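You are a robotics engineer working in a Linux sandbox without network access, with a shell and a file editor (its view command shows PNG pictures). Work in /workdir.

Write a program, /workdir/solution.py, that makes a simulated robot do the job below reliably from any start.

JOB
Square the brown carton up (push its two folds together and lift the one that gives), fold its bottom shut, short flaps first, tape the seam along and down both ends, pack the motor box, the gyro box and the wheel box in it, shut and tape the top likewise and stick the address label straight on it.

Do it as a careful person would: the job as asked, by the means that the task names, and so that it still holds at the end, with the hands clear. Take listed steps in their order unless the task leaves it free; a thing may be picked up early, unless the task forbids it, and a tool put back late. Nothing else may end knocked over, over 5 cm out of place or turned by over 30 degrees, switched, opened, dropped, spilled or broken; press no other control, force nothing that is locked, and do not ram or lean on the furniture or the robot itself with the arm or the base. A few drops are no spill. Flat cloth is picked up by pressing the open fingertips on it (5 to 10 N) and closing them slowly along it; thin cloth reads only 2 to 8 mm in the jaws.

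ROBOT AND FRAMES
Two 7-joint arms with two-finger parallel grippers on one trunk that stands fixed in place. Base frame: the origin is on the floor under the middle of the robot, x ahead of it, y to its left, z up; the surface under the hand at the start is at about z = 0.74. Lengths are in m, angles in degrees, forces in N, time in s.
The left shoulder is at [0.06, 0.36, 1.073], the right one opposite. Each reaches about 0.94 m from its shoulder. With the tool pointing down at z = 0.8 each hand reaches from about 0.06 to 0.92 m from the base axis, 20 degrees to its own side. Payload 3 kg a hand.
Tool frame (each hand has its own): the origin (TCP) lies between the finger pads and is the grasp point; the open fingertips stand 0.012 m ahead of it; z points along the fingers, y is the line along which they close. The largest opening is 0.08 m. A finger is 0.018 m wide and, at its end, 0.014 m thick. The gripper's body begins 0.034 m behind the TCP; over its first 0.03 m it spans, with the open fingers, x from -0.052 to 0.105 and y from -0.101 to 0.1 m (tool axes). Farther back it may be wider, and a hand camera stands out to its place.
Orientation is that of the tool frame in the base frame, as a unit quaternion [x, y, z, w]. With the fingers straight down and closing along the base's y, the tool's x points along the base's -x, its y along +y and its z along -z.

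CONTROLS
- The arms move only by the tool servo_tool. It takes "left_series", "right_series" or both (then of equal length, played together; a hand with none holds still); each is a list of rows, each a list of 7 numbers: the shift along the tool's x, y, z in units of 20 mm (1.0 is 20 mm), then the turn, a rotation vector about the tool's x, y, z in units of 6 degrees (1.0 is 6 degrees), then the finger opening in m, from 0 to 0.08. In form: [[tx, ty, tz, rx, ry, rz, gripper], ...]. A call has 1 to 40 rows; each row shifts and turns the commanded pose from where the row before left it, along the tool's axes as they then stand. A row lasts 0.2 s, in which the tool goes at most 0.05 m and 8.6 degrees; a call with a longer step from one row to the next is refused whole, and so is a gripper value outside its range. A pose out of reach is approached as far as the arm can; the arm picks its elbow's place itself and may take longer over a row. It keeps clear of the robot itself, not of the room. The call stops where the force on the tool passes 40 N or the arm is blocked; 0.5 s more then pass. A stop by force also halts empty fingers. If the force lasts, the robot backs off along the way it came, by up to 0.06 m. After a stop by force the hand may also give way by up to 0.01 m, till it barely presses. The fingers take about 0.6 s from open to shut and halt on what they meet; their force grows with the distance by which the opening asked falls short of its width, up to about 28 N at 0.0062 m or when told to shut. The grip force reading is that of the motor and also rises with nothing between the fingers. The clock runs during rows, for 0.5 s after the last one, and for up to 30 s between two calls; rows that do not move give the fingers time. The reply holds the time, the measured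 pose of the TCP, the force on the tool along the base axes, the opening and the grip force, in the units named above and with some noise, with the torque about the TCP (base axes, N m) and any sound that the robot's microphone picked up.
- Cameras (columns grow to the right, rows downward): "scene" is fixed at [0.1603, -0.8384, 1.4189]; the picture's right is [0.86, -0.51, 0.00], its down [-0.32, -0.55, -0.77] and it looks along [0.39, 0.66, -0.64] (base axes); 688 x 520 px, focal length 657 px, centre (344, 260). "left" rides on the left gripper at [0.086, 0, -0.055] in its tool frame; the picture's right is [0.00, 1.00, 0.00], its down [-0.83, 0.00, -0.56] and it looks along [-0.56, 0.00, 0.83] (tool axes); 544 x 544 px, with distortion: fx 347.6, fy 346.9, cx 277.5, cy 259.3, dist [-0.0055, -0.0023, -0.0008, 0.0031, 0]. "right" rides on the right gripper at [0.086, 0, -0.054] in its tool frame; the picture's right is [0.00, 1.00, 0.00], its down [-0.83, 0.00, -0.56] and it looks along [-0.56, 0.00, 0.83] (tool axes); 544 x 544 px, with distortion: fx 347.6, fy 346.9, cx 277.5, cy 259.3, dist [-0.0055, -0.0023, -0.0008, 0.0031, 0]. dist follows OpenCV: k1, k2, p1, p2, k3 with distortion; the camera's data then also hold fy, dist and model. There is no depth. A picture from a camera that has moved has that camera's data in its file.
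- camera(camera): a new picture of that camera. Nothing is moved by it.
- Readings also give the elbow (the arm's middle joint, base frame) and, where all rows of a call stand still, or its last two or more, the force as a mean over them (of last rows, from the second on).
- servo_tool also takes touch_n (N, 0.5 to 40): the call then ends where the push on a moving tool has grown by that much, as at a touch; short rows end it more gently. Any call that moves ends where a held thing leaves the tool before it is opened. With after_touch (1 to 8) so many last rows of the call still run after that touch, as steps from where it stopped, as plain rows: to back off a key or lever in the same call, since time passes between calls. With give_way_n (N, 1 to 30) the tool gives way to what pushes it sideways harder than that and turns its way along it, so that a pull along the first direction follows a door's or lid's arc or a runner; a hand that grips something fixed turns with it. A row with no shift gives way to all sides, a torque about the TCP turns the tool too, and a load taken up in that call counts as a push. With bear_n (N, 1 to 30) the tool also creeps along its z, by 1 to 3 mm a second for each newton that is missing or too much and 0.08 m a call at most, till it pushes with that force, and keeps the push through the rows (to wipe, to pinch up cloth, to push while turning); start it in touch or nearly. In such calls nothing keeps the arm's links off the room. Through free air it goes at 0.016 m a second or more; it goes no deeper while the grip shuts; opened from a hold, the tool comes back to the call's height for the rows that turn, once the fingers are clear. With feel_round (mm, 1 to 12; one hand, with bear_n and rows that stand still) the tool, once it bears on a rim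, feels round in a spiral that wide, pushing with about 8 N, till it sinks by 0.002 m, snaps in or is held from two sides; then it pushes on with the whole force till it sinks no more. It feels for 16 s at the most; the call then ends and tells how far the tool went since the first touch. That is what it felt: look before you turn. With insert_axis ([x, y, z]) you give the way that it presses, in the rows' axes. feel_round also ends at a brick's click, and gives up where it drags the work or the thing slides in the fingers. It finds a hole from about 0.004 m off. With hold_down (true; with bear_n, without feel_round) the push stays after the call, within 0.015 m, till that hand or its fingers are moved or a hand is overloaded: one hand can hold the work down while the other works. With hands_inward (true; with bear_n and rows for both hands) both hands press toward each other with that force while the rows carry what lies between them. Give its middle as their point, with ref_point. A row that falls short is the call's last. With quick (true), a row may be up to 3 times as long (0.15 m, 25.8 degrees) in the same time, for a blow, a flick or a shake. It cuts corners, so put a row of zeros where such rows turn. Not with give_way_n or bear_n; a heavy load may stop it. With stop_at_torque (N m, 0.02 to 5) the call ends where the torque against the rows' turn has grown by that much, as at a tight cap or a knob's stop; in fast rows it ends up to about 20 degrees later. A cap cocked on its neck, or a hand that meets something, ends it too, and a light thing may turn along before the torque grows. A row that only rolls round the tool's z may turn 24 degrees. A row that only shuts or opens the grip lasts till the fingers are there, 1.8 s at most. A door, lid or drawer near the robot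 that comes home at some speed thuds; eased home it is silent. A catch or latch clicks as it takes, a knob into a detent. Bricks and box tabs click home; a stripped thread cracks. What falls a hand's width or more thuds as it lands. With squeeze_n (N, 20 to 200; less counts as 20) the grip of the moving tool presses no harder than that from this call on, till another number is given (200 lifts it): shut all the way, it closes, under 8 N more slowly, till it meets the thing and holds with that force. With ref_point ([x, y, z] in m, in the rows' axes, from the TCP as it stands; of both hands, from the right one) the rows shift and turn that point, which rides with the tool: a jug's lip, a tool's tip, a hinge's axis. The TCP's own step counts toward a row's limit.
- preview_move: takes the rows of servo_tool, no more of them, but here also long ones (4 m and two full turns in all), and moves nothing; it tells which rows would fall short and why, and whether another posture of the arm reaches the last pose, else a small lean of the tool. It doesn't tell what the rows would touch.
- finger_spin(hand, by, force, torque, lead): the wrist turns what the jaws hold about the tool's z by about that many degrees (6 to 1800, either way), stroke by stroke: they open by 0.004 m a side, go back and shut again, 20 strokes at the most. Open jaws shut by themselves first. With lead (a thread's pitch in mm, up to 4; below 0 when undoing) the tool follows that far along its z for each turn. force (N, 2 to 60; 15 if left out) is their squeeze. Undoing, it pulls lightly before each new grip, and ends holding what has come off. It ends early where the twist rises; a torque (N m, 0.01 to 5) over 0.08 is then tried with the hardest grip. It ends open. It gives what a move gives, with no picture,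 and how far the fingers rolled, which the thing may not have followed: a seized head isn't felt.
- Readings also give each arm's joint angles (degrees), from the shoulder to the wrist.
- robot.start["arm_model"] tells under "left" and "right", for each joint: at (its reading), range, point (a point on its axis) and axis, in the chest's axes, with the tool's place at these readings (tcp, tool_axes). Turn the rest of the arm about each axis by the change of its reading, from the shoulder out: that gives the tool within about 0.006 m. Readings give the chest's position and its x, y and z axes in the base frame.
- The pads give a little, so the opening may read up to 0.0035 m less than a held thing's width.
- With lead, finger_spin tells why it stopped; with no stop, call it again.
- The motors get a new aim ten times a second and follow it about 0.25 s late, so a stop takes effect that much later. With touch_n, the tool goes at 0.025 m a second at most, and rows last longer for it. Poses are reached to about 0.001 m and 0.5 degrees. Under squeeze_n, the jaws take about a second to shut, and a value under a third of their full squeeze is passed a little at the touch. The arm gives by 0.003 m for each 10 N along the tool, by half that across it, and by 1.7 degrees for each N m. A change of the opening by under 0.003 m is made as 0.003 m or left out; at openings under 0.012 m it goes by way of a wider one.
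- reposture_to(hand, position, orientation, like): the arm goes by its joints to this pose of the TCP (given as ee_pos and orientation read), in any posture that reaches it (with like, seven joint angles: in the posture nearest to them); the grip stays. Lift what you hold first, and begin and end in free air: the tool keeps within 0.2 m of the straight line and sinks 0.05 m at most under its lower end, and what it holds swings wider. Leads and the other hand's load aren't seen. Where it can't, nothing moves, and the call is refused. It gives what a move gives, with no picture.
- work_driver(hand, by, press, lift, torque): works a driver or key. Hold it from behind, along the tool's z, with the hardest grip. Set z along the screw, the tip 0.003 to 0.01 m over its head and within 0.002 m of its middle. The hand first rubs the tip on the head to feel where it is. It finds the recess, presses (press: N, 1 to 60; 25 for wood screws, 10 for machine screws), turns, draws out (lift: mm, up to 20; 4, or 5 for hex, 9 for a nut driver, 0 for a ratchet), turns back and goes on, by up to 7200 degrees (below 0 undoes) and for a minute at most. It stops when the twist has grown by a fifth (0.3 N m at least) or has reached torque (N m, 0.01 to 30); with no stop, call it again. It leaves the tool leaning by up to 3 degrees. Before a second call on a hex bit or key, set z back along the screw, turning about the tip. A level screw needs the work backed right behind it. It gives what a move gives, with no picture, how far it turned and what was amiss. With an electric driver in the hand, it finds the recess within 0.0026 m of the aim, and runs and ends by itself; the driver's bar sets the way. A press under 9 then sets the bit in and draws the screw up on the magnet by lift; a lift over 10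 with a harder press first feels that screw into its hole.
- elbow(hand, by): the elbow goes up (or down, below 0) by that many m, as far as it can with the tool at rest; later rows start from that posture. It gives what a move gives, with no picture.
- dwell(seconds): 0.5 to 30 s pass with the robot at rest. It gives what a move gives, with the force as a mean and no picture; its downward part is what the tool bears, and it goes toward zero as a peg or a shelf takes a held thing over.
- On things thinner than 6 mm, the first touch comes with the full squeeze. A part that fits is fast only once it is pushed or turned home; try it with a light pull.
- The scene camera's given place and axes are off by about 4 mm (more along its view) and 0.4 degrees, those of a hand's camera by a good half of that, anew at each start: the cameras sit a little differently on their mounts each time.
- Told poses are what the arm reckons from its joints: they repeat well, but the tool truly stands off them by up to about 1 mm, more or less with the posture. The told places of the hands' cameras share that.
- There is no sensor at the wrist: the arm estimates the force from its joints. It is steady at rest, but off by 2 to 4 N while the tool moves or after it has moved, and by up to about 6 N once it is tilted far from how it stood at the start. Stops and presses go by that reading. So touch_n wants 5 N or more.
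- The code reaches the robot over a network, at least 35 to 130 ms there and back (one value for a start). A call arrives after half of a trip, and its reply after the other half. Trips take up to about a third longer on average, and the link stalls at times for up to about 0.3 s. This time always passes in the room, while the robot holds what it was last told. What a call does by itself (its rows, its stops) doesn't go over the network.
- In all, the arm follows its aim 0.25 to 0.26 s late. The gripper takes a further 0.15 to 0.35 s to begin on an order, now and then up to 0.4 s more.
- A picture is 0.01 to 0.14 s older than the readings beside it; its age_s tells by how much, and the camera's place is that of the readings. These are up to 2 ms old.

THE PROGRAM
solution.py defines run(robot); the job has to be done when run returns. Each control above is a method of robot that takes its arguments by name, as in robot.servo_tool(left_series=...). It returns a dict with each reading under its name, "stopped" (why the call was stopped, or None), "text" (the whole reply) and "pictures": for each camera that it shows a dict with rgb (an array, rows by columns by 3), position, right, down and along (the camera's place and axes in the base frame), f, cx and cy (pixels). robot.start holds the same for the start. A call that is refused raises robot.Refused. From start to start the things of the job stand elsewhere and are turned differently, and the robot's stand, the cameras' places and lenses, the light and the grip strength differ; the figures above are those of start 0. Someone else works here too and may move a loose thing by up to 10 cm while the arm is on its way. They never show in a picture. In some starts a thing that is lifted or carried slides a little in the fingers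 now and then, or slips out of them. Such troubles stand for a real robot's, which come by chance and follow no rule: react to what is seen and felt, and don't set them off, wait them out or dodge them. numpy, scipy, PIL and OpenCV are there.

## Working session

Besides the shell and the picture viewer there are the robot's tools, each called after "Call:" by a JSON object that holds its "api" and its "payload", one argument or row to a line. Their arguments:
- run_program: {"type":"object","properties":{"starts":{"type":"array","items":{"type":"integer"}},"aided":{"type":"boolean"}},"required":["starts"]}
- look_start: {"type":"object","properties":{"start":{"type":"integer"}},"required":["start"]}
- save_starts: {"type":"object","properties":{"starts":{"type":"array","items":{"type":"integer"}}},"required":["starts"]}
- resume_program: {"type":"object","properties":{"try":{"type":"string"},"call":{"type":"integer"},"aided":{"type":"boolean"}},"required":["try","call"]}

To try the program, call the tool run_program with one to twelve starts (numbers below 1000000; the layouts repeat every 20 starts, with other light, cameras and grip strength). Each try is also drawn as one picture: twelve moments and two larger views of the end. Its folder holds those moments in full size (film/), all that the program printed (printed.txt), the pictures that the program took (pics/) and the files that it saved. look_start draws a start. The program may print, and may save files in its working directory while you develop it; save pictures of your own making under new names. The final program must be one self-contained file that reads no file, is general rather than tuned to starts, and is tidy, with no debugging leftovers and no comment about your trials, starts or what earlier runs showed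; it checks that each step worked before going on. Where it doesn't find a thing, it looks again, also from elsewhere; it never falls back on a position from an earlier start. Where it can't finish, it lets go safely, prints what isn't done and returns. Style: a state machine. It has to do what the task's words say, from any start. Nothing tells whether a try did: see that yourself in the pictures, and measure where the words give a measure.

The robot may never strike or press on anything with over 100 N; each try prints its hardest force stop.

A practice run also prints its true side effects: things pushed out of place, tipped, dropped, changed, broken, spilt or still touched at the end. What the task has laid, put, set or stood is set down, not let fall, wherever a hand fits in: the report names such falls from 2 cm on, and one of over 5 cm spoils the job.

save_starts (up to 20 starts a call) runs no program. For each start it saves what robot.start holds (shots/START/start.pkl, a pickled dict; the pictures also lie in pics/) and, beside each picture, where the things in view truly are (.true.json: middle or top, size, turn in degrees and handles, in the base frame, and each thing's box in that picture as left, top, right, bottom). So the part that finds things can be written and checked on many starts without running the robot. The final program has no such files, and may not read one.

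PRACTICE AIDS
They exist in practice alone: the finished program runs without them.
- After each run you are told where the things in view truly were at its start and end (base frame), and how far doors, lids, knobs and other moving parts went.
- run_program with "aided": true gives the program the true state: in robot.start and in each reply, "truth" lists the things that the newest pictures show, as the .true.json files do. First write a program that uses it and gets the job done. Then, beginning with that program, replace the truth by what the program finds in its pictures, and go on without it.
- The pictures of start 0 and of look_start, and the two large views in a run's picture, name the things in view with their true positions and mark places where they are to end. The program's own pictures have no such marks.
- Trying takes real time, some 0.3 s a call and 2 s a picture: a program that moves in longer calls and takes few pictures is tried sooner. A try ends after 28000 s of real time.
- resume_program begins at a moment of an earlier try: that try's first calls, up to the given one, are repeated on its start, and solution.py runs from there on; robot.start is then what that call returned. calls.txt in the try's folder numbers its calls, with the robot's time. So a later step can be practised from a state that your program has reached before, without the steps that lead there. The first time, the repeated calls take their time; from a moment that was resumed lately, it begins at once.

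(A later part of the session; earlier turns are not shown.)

```bash
cd /workdir; cat src/d_eyes.py src/e_room.py
```

```text
# ---------------------------------------------------------------- seeing

def ramp(value, low, high):
    """0 at low, 1 at high."""
    return np.clip((value - low) / (high - low), 0, 1)


def corners(low, high):
    return np.stack(np.meshgrid(*zip(low, high)), -1).reshape(-1, 3)


def closed(image, size):
    return cv2.morphologyEx(image, cv2.MORPH_CLOSE, cv2.getStructuringElement(cv2.MORPH_ELLIPSE, (size, size)))


# How well a pixel's redness, yellowness and brightness suit a colour.
COLOURS = {
    "card": lambda r, y, b: ramp(r, 0.04, 0.11) * ramp(y, 0.07, 0.15) * ramp(r, 0.5, 0.42) * np.maximum(ramp(y, 0.52, 0.44), ramp(b, -0.8, -0.65)),
    "red": lambda r, y, b: ramp(r - np.maximum(y, 0), 0.15, 0.3),
    "motor box": lambda r, y, b: ramp(-r - y, 0.15, 0.27),
    "gyro box": lambda r, y, b: ramp(y - r, 0.12, 0.28) * ramp(r, -0.02, -0.1),
    "wheel box": lambda r, y, b: np.maximum(ramp(r, 0.42, 0.5), ramp(r - y / 2, 0.09, 0.15)) * ramp(y, -0.02, 0.03),
    "dark": lambda r, y, b: ramp(b, -0.4, -0.6) * ramp(np.abs(r + 0.04), 0.16, 0.1) * ramp(np.abs(y + 0.05), 0.2, 0.13),
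    "white": lambda r, y, b: ramp(b, -0.55, -0.35) * ramp(np.hypot(r, y), 0.2, 0.1),
}


def table_tones(tones, rgb):
    """The redness, yellowness and brightness of the white table."""
    red, yellow, bright = tones
    pale = (np.abs(red - 0.05) < 0.14) & (np.abs(yellow - 0.1) < 0.17) & (bright > np.percentile(bright, 97) - 0.5)
    white = pale & (np.max(rgb, 2) < 250)
    if white.sum() < 2000:
        white = bright >= np.percentile(bright, 90)
    return np.array([np.median(red[white]), np.median(yellow[white]), np.median(bright[pale | white])], np.float32)


class View:
    """A hand camera's picture, with its colours taken relative to the white table."""

    def __init__(self, picture, hand, opening, white=None):
        self.hand = hand
        self.eye = Pose(vec(*picture["position"]), np.column_stack([picture[axis] for axis in ("right", "down", "along")]))
        self.focal, self.centre = vec(picture["f"], picture.get("fy", picture["f"])), vec(picture["cx"], picture["cy"])
        self.dist = vec(*picture.get("dist", [0] * 5))
        light = np.log(cv2.GaussianBlur(np.asarray(picture["rgb"], np.float32), (0, 0), 0.8) + 8)
        tones = np.stack([light[..., 0] - light[..., 1], light[..., 1] - light[..., 2], light[..., 1]])
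        self.white = table_tones(tones, picture["rgb"]) if white is None else white
        self.red, self.yellow, self.bright = tones - self.white[:, None, None]
        self.free = np.ones(self.bright.shape, np.uint8)
        finger = corners((-0.013, opening / 2 - 0.003, -0.034), (0.014, opening / 2 + 0.03, 0.016))
        for part in (finger, finger * vec(1, -1, 1), corners((-0.02, -0.1, -0.04), (0.023, 0.1, -0.033))):
            cv2.fillConvexPoly(self.free, cv2.convexHull(self.pixels(hand(part)).astype(np.int32)), 0)
        self.maps = {}

    def correct(self, mount_error):
        self.eye = Pose(self.eye(mount_error), self.eye.R)
        return self

    def votes(self, colour):
        """1 where that colour shows, -1 where it doesn't, 0 behind the fingers."""
        if colour not in self.maps:
            match = COLOURS[colour](self.red, self.yellow, self.bright).astype(np.float32)
            if colour in BOXES:
                match = closed(match, 2 * int(3.2 / (self.eye.p[2] - TABLE)) + 1)
            self.maps[colour] = (2 * match - 1) * self.free
        return self.maps[colour]

    def pixels(self, points):
        local = (points - self.eye.p) @ self.eye.R
        xy = local[..., :2] / np.maximum(local[..., 2:], 0.01)
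        k1, k2, p1, p2, _ = self.dist
        r2 = np.minimum((xy ** 2).sum(-1, keepdims=True), 2)
        tangential = vec(p2, p1)
        return (xy * (1 + k1 * r2 + k2 * r2 ** 2 + 2 * (xy @ tangential)[..., None]) + r2 * tangential) * self.focal + self.centre

    def sample(self, image, points):
        """The image's values at those points; nan where they aren't seen."""
        pixels = self.pixels(points).astype(np.float32)
        rows = pixels.reshape(-1, pixels.shape[-2], 2)
        image = np.where(self.free, image, np.float32("nan"))
        return cv2.remap(image, rows, None, cv2.INTER_LINEAR, borderValue=math.nan).reshape(pixels.shape[:-1])

    def count(self, colour, parts):
        """The sum of the votes within the outline of those convex parts, and the outline's area."""
        outlines = [self.pixels(part) for part in parts]
        points, size = np.vstack(outlines), self.free.shape[::-1]
        low, high = (np.clip(corner, 0, size).astype(int) for corner in (points.min(0), points.max(0) + 2))
        if (high <= low).any():
            return 0.0, 0
        mask = np.zeros((high - low)[::-1], np.uint8)
        for outline in outlines:
            cv2.fillConvexPoly(mask, cv2.convexHull((16 * (outline - low)).astype(np.int32)), 1, shift=4)
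        area = cv2.countNonZero(mask)
        return cv2.mean(self.votes(colour)[low[1]:high[1], low[0]:high[0]], mask)[0] * area, area


PADS = np.array([[0.002, -0.0445, 0.0004], [0.002, 0.0445, 0.0004]])  # the middles of the dark pads, with the jaws wide open


def find_mount_error(views):
    """How far a camera sits from its told place, in its own axes, by where its views show the pads."""
    view, brightest = views[0], np.max([view.bright for view in views], 0)
    pads, seen = view.hand(PADS), []
    for corner in np.maximum(view.pixels(pads).astype(int) - 75, 0):
        window = brightest[corner[1]:corner[1] + 150, corner[0]:corner[0] + 150]
        dark = cv2.morphologyEx((window < np.percentile(window, 8) + 0.5).astype(np.uint8), cv2.MORPH_OPEN, np.ones((7, 7)))
        _, _, stats, middles = cv2.connectedComponentsWithStats(dark)
        seen.append(corner + middles[1 + stats[1:, cv2.CC_STAT_AREA].argmax()])
    error = least_squares(lambda shift: (view.pixels(pads - view.eye.R @ shift) - seen).ravel(), ORIGIN, x_scale=0.001).x
    return error if np.linalg.norm(error) < 0.012 else ORIGIN


def mosaic(views, image, xs, ys, z):
    """Each view's image on a level plane: rows along x, columns along y."""
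    points = np.stack(np.meshgrid(xs, ys, [z], indexing="ij"), -1)[:, :, 0]
    return np.array([view.sample(image(view), points) for view in views])


def mean_seen(images):
    seen = np.isfinite(images)
    return np.where(seen, images, 0).sum(0) / np.maximum(seen.sum(0), 1)


def spots(views, colour, z, radius, xs, ys, count=3):
    """Where, within those ranges, most of a disc at that height has the colour."""
    step = 0.004
    xs, ys = np.arange(*xs, step), np.arange(*ys, step)
    image = mean_seen(mosaic(views, lambda view: view.votes(colour) + 1, xs, ys, z)).astype(np.float32)
    size = 2 * round(radius / step) + 1
    image = cv2.filter2D(image, -1, cv2.getStructuringElement(cv2.MORPH_ELLIPSE, (size, size)).astype(np.float32), borderType=cv2.BORDER_CONSTANT)
    found, least = [], image.max() / 2
    while len(found) < count and image.max() > least:
        i, j = np.unravel_index(image.argmax(), image.shape)
        found.append(vec(xs[i], ys[j], 0))
        cv2.circle(image, (int(j), int(i)), size, 0, -1)
    return found


def agreement(views, layers):
    """The votes for a model, given as layers of (colour, weight, convex parts), and the most that there could be."""
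    counts = [(weight * votes, max(weight, 0) * area) for colour, weight, parts in layers for view in views
              for votes, area in [view.count(colour, parts)]]
    return np.sum(counts, 0)


def fit(views, model, guesses, steps):
    """The model's values that suit the views best, and how well they do (1 at best)."""
    loss = lambda values: -agreement(views, model(*values))[0]
    values = vec(*min(guesses, key=loss))
    for scale in (1, 0.4, 0.12):
        simplex = values + scale * np.vstack([np.zeros(len(values)), np.diag(steps)])
        values = minimize(loss, values, method="Nelder-Mead", options=dict(initial_simplex=simplex, maxfev=22 * len(values))).x
    votes, most = agreement(views, model(*values))
    return values, votes / max(most, 1)


class Shape(NamedTuple):
    """How a rigid thing looks, in its own frame."""
    name: str
    height: float  # of its frame
    layers: list
    mark: np.ndarray  # the middle of a patch in the first layer's colour
    radius: float  # of that patch
    least: float  # agreement by which it counts as found
    period: int = 360


LABEL = corners((-0.045, -0.03, 0), (0.045, 0.03, 0))
LABEL_ON_FEEDER = place(-0.038, 0, 0)

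FLAT = Shape("carton", TABLE, [("card", 1, [corners((-FLAT_LENGTH, -FLAT_WIDTH, 0.002), (FLAT_LENGTH, FLAT_WIDTH, 0.009))])],
             0.01 * Z, 0.12, 0.7, 180)
GUN = Shape("tape gun", GUN_HEIGHT,
            [("red", 1, [corners((-0.1, -0.011, -0.012), (0.03, 0.011, 0.014)), ROLL + circle(0.037, 24) + 0.026 * Z])],
            ROLL + 0.026 * Z, 0.037, 0.5)
FEEDER = Shape("label feeder", TABLE + 0.075,
               [("dark", 1, [corners((-0.059, -0.06, -0.075), (0.059, 0.06, 0)), LABEL_ON_FEEDER(LABEL)]),
                ("dark", -2, [LABEL_ON_FEEDER(LABEL)])], -0.025 * Z, 0.06, 0.4)


def box_shape(name, floor=TABLE):
    half = BOXES[name] / 2
    return Shape(name, floor + half[2], [(name, 1, [corners(-half, half)])], half * Z, 0.03, 0.15, 180)


def fit_shape(views, shape, marks, yaws):
    """The pose of the thing, whose mark is near one of those points."""
    def pose(x, y, yaw):
        return put(shape.mark, vec(x, y, shape.height + shape.mark[2]), turned(Z, wrap(yaw)))

    def model(*values):
        frame = pose(*values)
        return [(colour, weight, [frame(part) for part in parts]) for colour, weight, parts in shape.layers]

    fits = [fit(views, model, [(*mark[:2], yaw) for yaw in yaws], (0.012, 0.012, 8)) for mark in marks]
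    values, quality = max(fits, key=lambda fitted: agreement(views, model(*fitted[0]))[0], default=(ORIGIN, 0))
    if quality < shape.least:
        raise Unseen(shape.name)
    return pose(*values)


def find(views, shape, xs, ys):
    """The pose of the thing, wherever within those ranges it is."""
    marks = spots(views, shape.layers[0][0], shape.height + shape.mark[2], shape.radius, xs, ys)
    return fit_shape(views, shape, marks, range(0, shape.period, 6))


def find_near(views, shape, pose, within=0.13):
    x, y, _ = pose(shape.mark)
    return find(views, shape, (x - within, x + within), (y - within, y + within))


def find_again(views, shape, pose):
    """The pose of the thing from close by; it has to be about where it was."""
    found = fit_shape(views, shape, [pose(shape.mark)], [pose.yaw])
    expect(apart(found, pose) < 0.012 and found.angle_to(pose) < 10, f"the {shape.name} has moved")
    return found


WORK_X, WORK_Y = (0.2, 0.9), (-0.55, 0.15)


def find_flat(views):
    """The flat carton, its x toward the fold that is farther from the slits in its upper layer."""
    flat = find(views, FLAT, WORK_X, WORK_Y)

    def slit(pose):
        points = np.stack(np.meshgrid(np.linspace(-0.04, -0.021, 20), np.r_[-0.1:-0.055:10j, 0.055:0.1:10j], [0.01]), -1)[:, :, 0]
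        profiles = np.array([view.sample(view.bright, pose(points)) for view in views])
        return mean_seen((profiles.max(2) - profiles.min(2)).ravel())

    return max((flat, flat @ twist(Z, 180)), key=slit) @ place(-0.003, 0, 0)


def find_table(views):
    """The x of the table's front edge and the y of its left edge."""
    def edge(values, profile):
        rise = cv2.filter2D(profile, -1, np.sign(np.arange(-3.0, 4))[:, None], borderType=cv2.BORDER_REPLICATE)
        if rise.max() < 1:
            raise Unseen("table's edge")
        return values[rise.argmax()]

    image = lambda xs, ys: mean_seen(mosaic(views, lambda view: (view.votes("white") + 1) / 2, xs, ys, TABLE))
    xs, ys = np.arange(0.2, 0.55, 0.003), np.arange(0.38, 0, -0.003)
    front = edge(xs, np.percentile(image(xs, np.arange(-0.45, 0.1, 0.01)), 80, axis=1))
    return front, edge(ys, np.percentile(image(front + np.arange(0.01, 0.15, 0.005), ys), 70, axis=0))


def find_leaflet(views, front):
    """The line of shadow at the foot of the leaflet that stands behind the work; its x runs across that line."""
    xs, ys = np.arange(0.36, 0.6, 0.002), np.arange(-0.12, 0.12, 0.008)
    points = np.stack(np.meshgrid(xs, ys, [0], indexing="ij"), -1)[:, :, 0]
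    frames, strength = [place(front, -0.2, TABLE, yaw) for yaw in np.arange(-14, 14.1, 0.7)], []
    for frame in frames:
        bright = np.array([view.sample(view.bright, frame(points)) for view in views])
        beside = np.minimum(np.roll(bright, 9, 1), np.roll(bright, -3, 1))
        strength.append(np.median(mean_seen(np.clip(beside - bright, 0, 0.2) * (beside > -0.5)), 1))
    strength = np.array(strength)[:, 9:-3]
    strong = np.flatnonzero(strength.max(0) > max(0.03, 0.6 * strength.max()))
    if not strong.size:
        raise Unseen("leaflet")
    nearest = strength[:, :strong[0] + 6]
    row, column = np.unravel_index(nearest.argmax(), nearest.shape)
    return frames[row] @ place(xs[9 + column], 0, 0)


FLAPS = {"far": X, "near": -X, "left": Y, "right": -Y}  # each with the way that its wall faces


def carton_shape(depth, shear, flaps):
    """The body, down to that depth, and the flaps, folded in by those angles."""
    half = vec(LENGTH + BOARD, WIDTH + BOARD, 0)
    parts = [corners(-half - depth * Z, half + LONG_HINGE * Z)]
    for outward, angle in zip(FLAPS.values(), flaps):
        hinge = outward * half + Z * (SHORT_HINGE if outward[0] else LONG_HINGE)
        tip = hinge + FLAP * (Z * cos(angle) - outward * sin(angle))
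        side = np.cross(Z, outward) * half
        parts.append(np.array([hinge - side, hinge + side, tip - 0.96 * side, tip + 0.96 * side]))
    return [part + np.outer(part[:, 1], X) * sin(shear) for part in parts]


def find_tube(views, guess):
    """The squared carton lying on its side, and by how much its end walls lean."""
    def model(x, y, yaw, shear):
        frame = place(x, y, ON_SIDE, yaw) @ twist(X, 90)
        return [("card", 1, [frame(part) for part in carton_shape(FLAT_WIDTH, shear, [0] * 4)])]

    starts = [guess.p, *spots(views, "card", ON_SIDE, 0.1, WORK_X, WORK_Y, 1)]
    (x, y, yaw, shear), quality = fit(views, model, [(*start[:2], guess.yaw + by, 0) for start in starts for by in range(-90, 90, 10)], (0.01, 0.01, 5, 8))
    if quality < 0.8:
        raise Unseen("carton")
    return place(x, y, ON_SIDE, TIP_YAW + wrap(yaw - TIP_YAW, 180)), shear


def find_carton(views, guess, flaps):
    """The upright carton and its flaps' angles. An angle that hardly shows in the outline stays as expected."""
    z, angles = guess.p[2], dict(flaps)

    def model(x, y, yaw, shear=0, **changed):
        parts = carton_shape(z - TABLE, shear, {**angles, **changed}.values())
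        return [("card", 1, [place(x, y, z, yaw)(part) for part in parts])]

    def merit(flap, angle):
        return agreement(views, model(*values, **{flap: angle}))[0] - 2500 * min((angle - flaps[flap]) ** 2 / 1600, 1)
< truncated lines 307-351 >
...ts(low, high, step=0.016):
    """Points along the edges of a box."""
    lines = [np.linspace(a, b, math.ceil((b - a) / step) + 1) for a, b in zip(low, high)]
    points = np.stack(np.meshgrid(*lines), -1).reshape(-1, 3)
    return points[(np.isclose(points, low) | np.isclose(points, high)).sum(1) >= 2]


def hand_points(opening):
    """The outline of a hand: fingers, palm, motor, camera and wrist."""
    finger = frame_points((-0.009, opening / 2, -0.034), (0.009, opening / 2 + 0.015, 0.012))
    return np.vstack([finger, finger * vec(1, -1, 1),
                      frame_points((-0.019, -0.102, -0.15), (0.019, 0.102, -0.036)),
                      frame_points((-0.052, -0.016, -0.078), (-0.026, 0.016, -0.034)),
                      frame_points((0.067, -0.013, -0.075), (0.105, 0.013, -0.036)),
                      frame_points((-0.042, -0.042, -0.26), (0.042, 0.042, -0.1), 0.04)])


def swept(frame, beats, opening):
    """The outlines of the hands at all those beats."""
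    return np.vstack([(frame @ pose)(hand_points(opening)) for beat in beats for pose in beat.values()])


def underside(*clouds):
    """The lowest of those points in each small square of the table."""
    points = np.vstack(clouds)
    points = points[np.argsort(points[:, 2])]
    return points[np.unique(np.round(points[:, :2] / 0.008), axis=0, return_index=True)[1]]


def footprint(half_x, half_y):
    """Points on the table, closely along a rectangle's rim and more sparsely within."""
    inner = np.meshgrid(span(-half_x, half_x, 0.025), span(-half_y, half_y, 0.025), [TABLE])
    return np.vstack([frame_points((-half_x, -half_y, TABLE), (half_x, half_y, TABLE), 0.01),
                      np.stack(inner, -1).reshape(-1, 3)])


def grid(xs, ys):
    """Shifts on the table, a centimetre apart, within those two ranges."""
    return np.stack(np.meshgrid(*(np.arange(low, high + 0.005, 0.01) for low, high in (xs, ys)), [0]), -1).reshape(-1, 3)


def level(pose):
    return place(*pose.p[:2], 0, pose.yaw)


def between(stops):
    """Poses close together on the way through those stops."""
    return [a.blend(b, share) for a, b in zip(stops, stops[1:])
            for share in span(0, 1, 1 / max(np.linalg.norm(b.p - a.p) / 0.012, a.angle_to(b) / 4, 1))]


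class Block(NamedTuple):
    """An upright prism on the table: a rectangle about the pose, widened by a radius."""
    pose: Pose
    half: tuple
    top: float
    radius: float = 0.0

    def clearance(self, points, shifts=ORIGIN[None]):
        """How near those points come, for each of the shifts."""
        points = points[points[:, 2] < TABLE + self.top + ENOUGH]
        offsets = (points[:, :2] - self.pose.p[:2]) @ self.pose.R[:2, :2]
        x, y = (np.abs(offsets[:, i] + shifts[:, :2] @ self.pose.R[:2, i:i + 1]) - self.half[i] for i in (0, 1))
        aside = np.hypot(np.maximum(x, 0), np.maximum(y, 0)) + np.minimum(np.maximum(x, y), 0) - self.radius
        above = points[:, 2] - TABLE - self.top
        distance = np.hypot(np.maximum(aside, 0), np.maximum(above, 0)) + np.minimum(np.maximum(aside, above), 0)
        return distance.min(1, initial=ENOUGH)


class Plan(NamedTuple):
    way: list
    points: np.ndarray  # all that moves there, in the base frame
    score: float


ENOUGH, SCANT = 0.02, 0.006  # clearances: more than the one is no better, less than the other is a risk
SHIFT_COST = 0.009  # the clearance that it is worth to leave a box where it lies


def worth(clearance):
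    return clearance + 3 * np.minimum(clearance - SCANT, 0)


class Room:
    """What stands on the table, as last seen, and the choice of places for the work."""

    def __init__(self, front, left, leaflet, gun, feeder, boxes):
        self.front, self.left, self.leaflet = front, left, leaflet
        self.gun, self.feeder, self.boxes = gun, feeder, boxes
        self.right = gun.p[1] - 0.07

    def box_blocks(self, but=None):
        return [Block(box, BOXES[name][:2] / 2, BOXES[name][2]) for name, box in self.boxes.items() if name != but]

    def clearance(self, points, shifts=ORIGIN[None], also=()):
        """How near those points come to anything but the boxes, for each of the shifts."""
        gun = self.gun
        blocks = [Block(self.feeder, (0.059, 0.06), 0.075), Block(self.feeder @ place(-0.06, 0, 0), (0.023, 0.03), 0.076),
                  Block(gun @ place(*ROLL), (0, 0), 0.058, ROLL_RADIUS), Block(gun @ place(-0.035, 0, 0), (0.066, 0.012), 0.043),
                  Block(gun @ place(0.11, -0.02, 0), (0.097, 0.026), 0.058),
                  Block(place(0.6, self.right - 0.5, 0), (0.5, 0.5), 0.06), *also]
        facing = self.leaflet.R @ vec(-cos(LEAFLET_LEAN), 0, sin(LEAFLET_LEAN))
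        ahead = ((points - self.leaflet.p) @ facing).min() + shifts @ facing
        return np.min([ahead] + [block.clearance(points, shifts) for block in blocks], 0)

    def on_table(self, points, shifts):
        """How far those points stay from the table's edges, for each of the shifts."""
        return np.minimum(points[:, 0].min() + shifts[:, 0] - self.front, self.left - points[:, 1].max() - shifts[:, 1])

    def judge(self, points, shifts, least, tidying):
        """The worth of the clearance; while tidying, a box in the way counts as the cost of shifting it."""
        least, cost = np.minimum(least, self.clearance(points, shifts)), 0
        for block in self.box_blocks():
            clear = block.clearance(points, shifts)
            shifted = tidying & (clear < SCANT)
            least, cost = np.where(shifted, least, np.minimum(least, clear)), cost + SHIFT_COST * shifted
        return worth(least) - cost

    def places(self, body, feet, shifts, yaws, dislike, tidying, count=1):
        """The best places for a body that stands on those feet."""
        found = []
        for yaw in yaws:
            turn = twist(Z, yaw)
            score = self.judge(turn(body), shifts, self.on_table(turn(feet), shifts), tidying) - dislike(shifts, yaw)
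            found += [(score[i], turn.shifted(shifts[i])) for i in np.argsort(-score)[:max(1, count // 4)]]
        found.sort(key=lambda entry: -entry[0])
        return [Plan([pose], pose(body), score) for score, pose in found[:count]]

    def place_to_square(self, flat, tidying=False):
        """The way of the flat carton to where both hands can get at its folds."""
        flat, sheet = level(flat), footprint(FLAT_LENGTH, FLAT_WIDTH)
        body = underside(sheet, swept(place(0, 0, TABLE), [at_both_folds()], 0.04))
        feet = np.vstack([footprint(FLAT_LENGTH - 0.01, 0.05), footprint(FLAT_LENGTH + 0.025, 0.03)])

        def dislike(shifts, yaw):
            x, y = shifts.T[:2]
            cramped = np.maximum(0.44 + 0.002 * max(-95 - yaw, 0) - x, 0) + np.maximum(x - 0.6, 0) + np.maximum(np.abs(y + 0.21) - 0.11, 0)
            effort = np.linalg.norm(shifts - flat.p, axis=1) + 0.002 * abs(wrap(yaw - flat.yaw))
            return 0.04 * effort + 0.3 * cramped + 4e-5 * max(abs(yaw - TIP_YAW) - 7, 0)

        here, = self.places(body, feet, flat.p[None], [flat.yaw], dislike, tidying)
        plans = [Plan([], here.points, here.score + 0.002)] if -124 < flat.yaw < -36 else []
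        lies_free = self.judge(flat(sheet), ORIGIN[None], SCANT, False)[0]
        for plan in self.places(body, feet, grid((0.42, 0.6), (-0.32, -0.1)), range(-122, -36, 5), dislike, tidying, 40):
            goal = plan.way[0]
            for way in ([goal], [Pose(goal.p, flat.R), goal], [Pose(flat.p, goal.R), goal]):
                trail = np.vstack([pose(sheet) for pose in between([flat, *way])])
                squeeze = self.judge(trail, ORIGIN[None], SCANT, False)[0] - lies_free
                plans.append(Plan(way, underside(plan.points, trail), plan.score + min(squeeze, 0) / 2 - 1e-4 * len(way)))
        return max(plans, key=lambda plan: plan.score)

    def place_to_tip(self, tube, tidying=False):
        """Where the tube is taken from the sides: as it lies, if that will do."""
        tube, sheet = level(tube), footprint(0.1, FLAT_WIDTH)
        body = underside(sheet, swept(place(0, 0, ON_SIDE), [tube_clamp(0), tube_clamp(0.018)], CLAMP_OPENING))
        dislike = lambda shifts, yaw: awkward_tip(shifts, yaw) + 0.02 * np.linalg.norm(shifts - tube.p, axis=1)
        best, = self.places(body, sheet * vec(1, 0.5, 1), grid((0.45, 0.58), (-0.3, -0.06)), (-98, TIP_YAW, -86), dislike, tidying)
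        here, = self.places(body, sheet * vec(1, 0.5, 1), tube.p[None], [tube.yaw], dislike, tidying)
        return here if here.score > best.score - 0.008 else best

    def place_to_stand(self, tidying=False):
        """Where the tube is stood on its top flaps and can be turned round."""
        body = underside(footprint(0.11, 0.08), circle(0.125) + TABLE * Z,
                         swept(place(0, 0, ON_FLAPS) @ twist(X, -90), [tube_clamp(0), tube_clamp(0.018)], CLAMP_OPENING))
        dislike = lambda shifts, yaw: awkward_tip(shifts, yaw) + 0.02 * np.linalg.norm(shifts - WORK_MIDDLE, axis=1)
        return self.places(body, circle(0.115), grid((0.45, 0.58), (-0.31, -0.06)), (-98, TIP_YAW, -86), dislike, tidying)[0]

    def bench(self, end, tidying=False):
        """Where the carton stands while that end is shut and taped."""
        carton = place(0, 0, ON_FLAPS if end == "bottom" else ON_BOTTOM)
        gun = np.vstack([ROLL + circle(ROLL_RADIUS) + side * 0.029 * Z for side in (-1, 1)] + [ROLLER + circle(0.012)])
        clouds = [footprint(0.1, 0.072), (carton @ gun_at(LENGTH + 0.025, LID - TAIL, FAR_LEAN))(gun)]
        if end == "bottom":
            clouds += [circle(0.125) + TABLE * Z,
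                       swept(carton @ twist(Y, 180), [side_clamp(-45, 0), side_clamp(-45, 0.02)], 0.06)]
        else:
            clouds += [swept(carton, [side_clamp(30, 0), side_clamp(30, 0.02), on_long_flaps(-75), in_long_flaps(-85)], 0.06)]
        hand_work = [Block(self.gun, (0.04, 0.102), 0.0)]
        if end == "top":
            hand_work.append(Block(self.feeder @ place(-0.155, -0.015, 0), (0.095, 0.045), 0.0))

        def dislike(shifts, yaw):
            x, y = (shifts - WORK_MIDDLE).T[:2]
            handy = 16 - 115 * x + 55 * y - 180 * y ** 2
            in_the_way = sum(ENOUGH - block.clearance(twist(Z, yaw)(clouds[0]), shifts) for block in hand_work)
            return 0.0012 * np.maximum(np.abs(yaw - handy) - 2, 0) + 0.03 * np.hypot(x, y) + 0.3 * np.maximum(-0.045 - x, 0) + in_the_way

        return self.places(underside(*clouds), footprint(0.11, 0.08), grid((0.45, 0.58), (-0.31, -0.05)), range(-6, 28, 3), dislike, tidying)[0]

    def grasps(self, name, box, carton, shifts=ORIGIN[None]):
        """Both ways round to take that box, each with the hand's clearance for each of the shifts."""
        size, found = BOXES[name], []
        for frame in (box, box @ twist(Z, 180)):
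            hand = place(*frame.p[:2], TABLE + size[2] / 2, frame.yaw) @ box_grip(size)
            clear = self.clearance(underside(hand(hand_points(size[1] + GRASP_SLACK))), shifts,
                                   self.box_blocks(name) + [open_carton(carton)])
            found.append((hand, clear - strain(LEFT, hand.shifted(shifts.mean(0)))))
        return found

    def grasp(self, name, carton):
        hand, clear = max(self.grasps(name, self.boxes[name], carton), key=lambda grasp: grasp[1][0])
        return hand, clear[0]

    def box_in_the_way(self, flat):
        """A box that would hinder the work or cannot be taken where it lies, and how to shift it."""
        square = self.place_to_square(flat, True)
        later = [self.place_to_tip([flat, *square.way][-1] @ TUBE_ON_FLAT, True), self.place_to_stand(True),
                 self.bench("bottom", True), self.bench("top", True)]
        needed, carton = np.vstack([plan.points for plan in later]), later[-1].way[0]
        sheet = level(flat)(footprint(FLAT_LENGTH, FLAT_WIDTH))
        for name, block in zip(self.boxes, self.box_blocks()):
            if (min(block.clearance(needed)[0], self.grasp(name, carton)[1] + 0.002) < SCANT
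                    or block.clearance(square.points)[0] < min(SCANT, block.clearance(sheet)[0] - 0.002)):
                return name, *self.shift_of(name, carton, underside(needed, square.points), Block(flat, (FLAT_LENGTH, FLAT_WIDTH), 0.011))
        return None

    def shift_of(self, name, carton, keep_clear, obstacle):
        """The way to slide a box to where it is out of the way and can be taken, with the touch and opening for it."""
        size, box = BOXES[name], level(self.boxes[name])
        body, blocks = footprint(*size[:2] / 2), self.box_blocks(name) + [obstacle]
        shifts = grid((box.p[0] - 0.16, box.p[0] + 0.16), (box.p[1] - 0.08, box.p[1] + 0.16))
        goals = []
        for by in range(-90, 91, 15):
            turn = twist(Z, box.yaw + by)
            least = np.min([self.clearance(turn(body), shifts, blocks), self.on_table(turn(body), shifts),
                            Block(turn, size[:2] / 2, size[2]).clearance(keep_clear, -shifts),
                            np.maximum(*(clear for _, clear in self.grasps(name, turn, carton, shifts)))], 0)
            score = worth(least) - 0.06 * np.linalg.norm(shifts - box.p, axis=1) - 5e-5 * abs(by)
            goals += [(score[i], turn.shifted(shifts[i])) for i in np.argsort(-score)[:6]]
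        options = []
        lies_free = min(self.clearance(box(body), also=blocks)[0], SCANT)
        for score, goal in goals:
            way = [box, *between([box, goal])]
            trail = self.clearance(np.vstack([pose(body) for pose in way]), also=blocks)[0] - lies_free
            for spin in range(0, 360, 90):
                opening = size[1 - spin // 90 % 2] - 0.032
                touch = Pose(vec(0, 0, TABLE + size[2] + 0.012), turned(Z, spin) @ DOWN)
                hand = np.vstack([(pose @ touch)(hand_points(opening)) for pose in way[::3] + way[-1:]])
                clear = self.clearance(hand, also=blocks)[0] - max(strain(LEFT, pose @ touch) for pose in (box, goal))
                options.append((score + 3 * min(trail, 0) + worth(min(clear, 0.01)) + 0.02 * opening, [box, goal], touch, opening))
        return max(options, key=lambda option: option[0])[1:]


WORK_MIDDLE = vec(0.52, -0.17, 0)
TIP_YAW = -92
TUBE_ON_FLAT = place(-0.03, 0, ON_SIDE - TABLE)


def awkward_tip(shifts, yaw):
    """How much the wrists are cramped when they tip the tube there."""
    x, y = shifts.T[:2]
    outside = np.maximum(0.47 - x, 0) + np.maximum(x - 0.58, 0) + np.maximum(np.abs(y + 0.17) - 0.12, 0)
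    return 0.4 * outside + 0.0015 * np.maximum(np.abs(yaw - TIP_YAW - 35 * (y + 0.19)) - 6, 0)


def strain(hand, pose):
    """A cost, as a loss of clearance, for a wrist far from the middle of its range."""
    angle = abs(wrist_angle(hand, pose)[0] - WRIST_MIDDLE)
    return 1e-5 * angle + 0.002 * max(angle - 135, 0)


def open_carton(carton):
    return Block(carton, (0.102, 0.128), 0.16)
```

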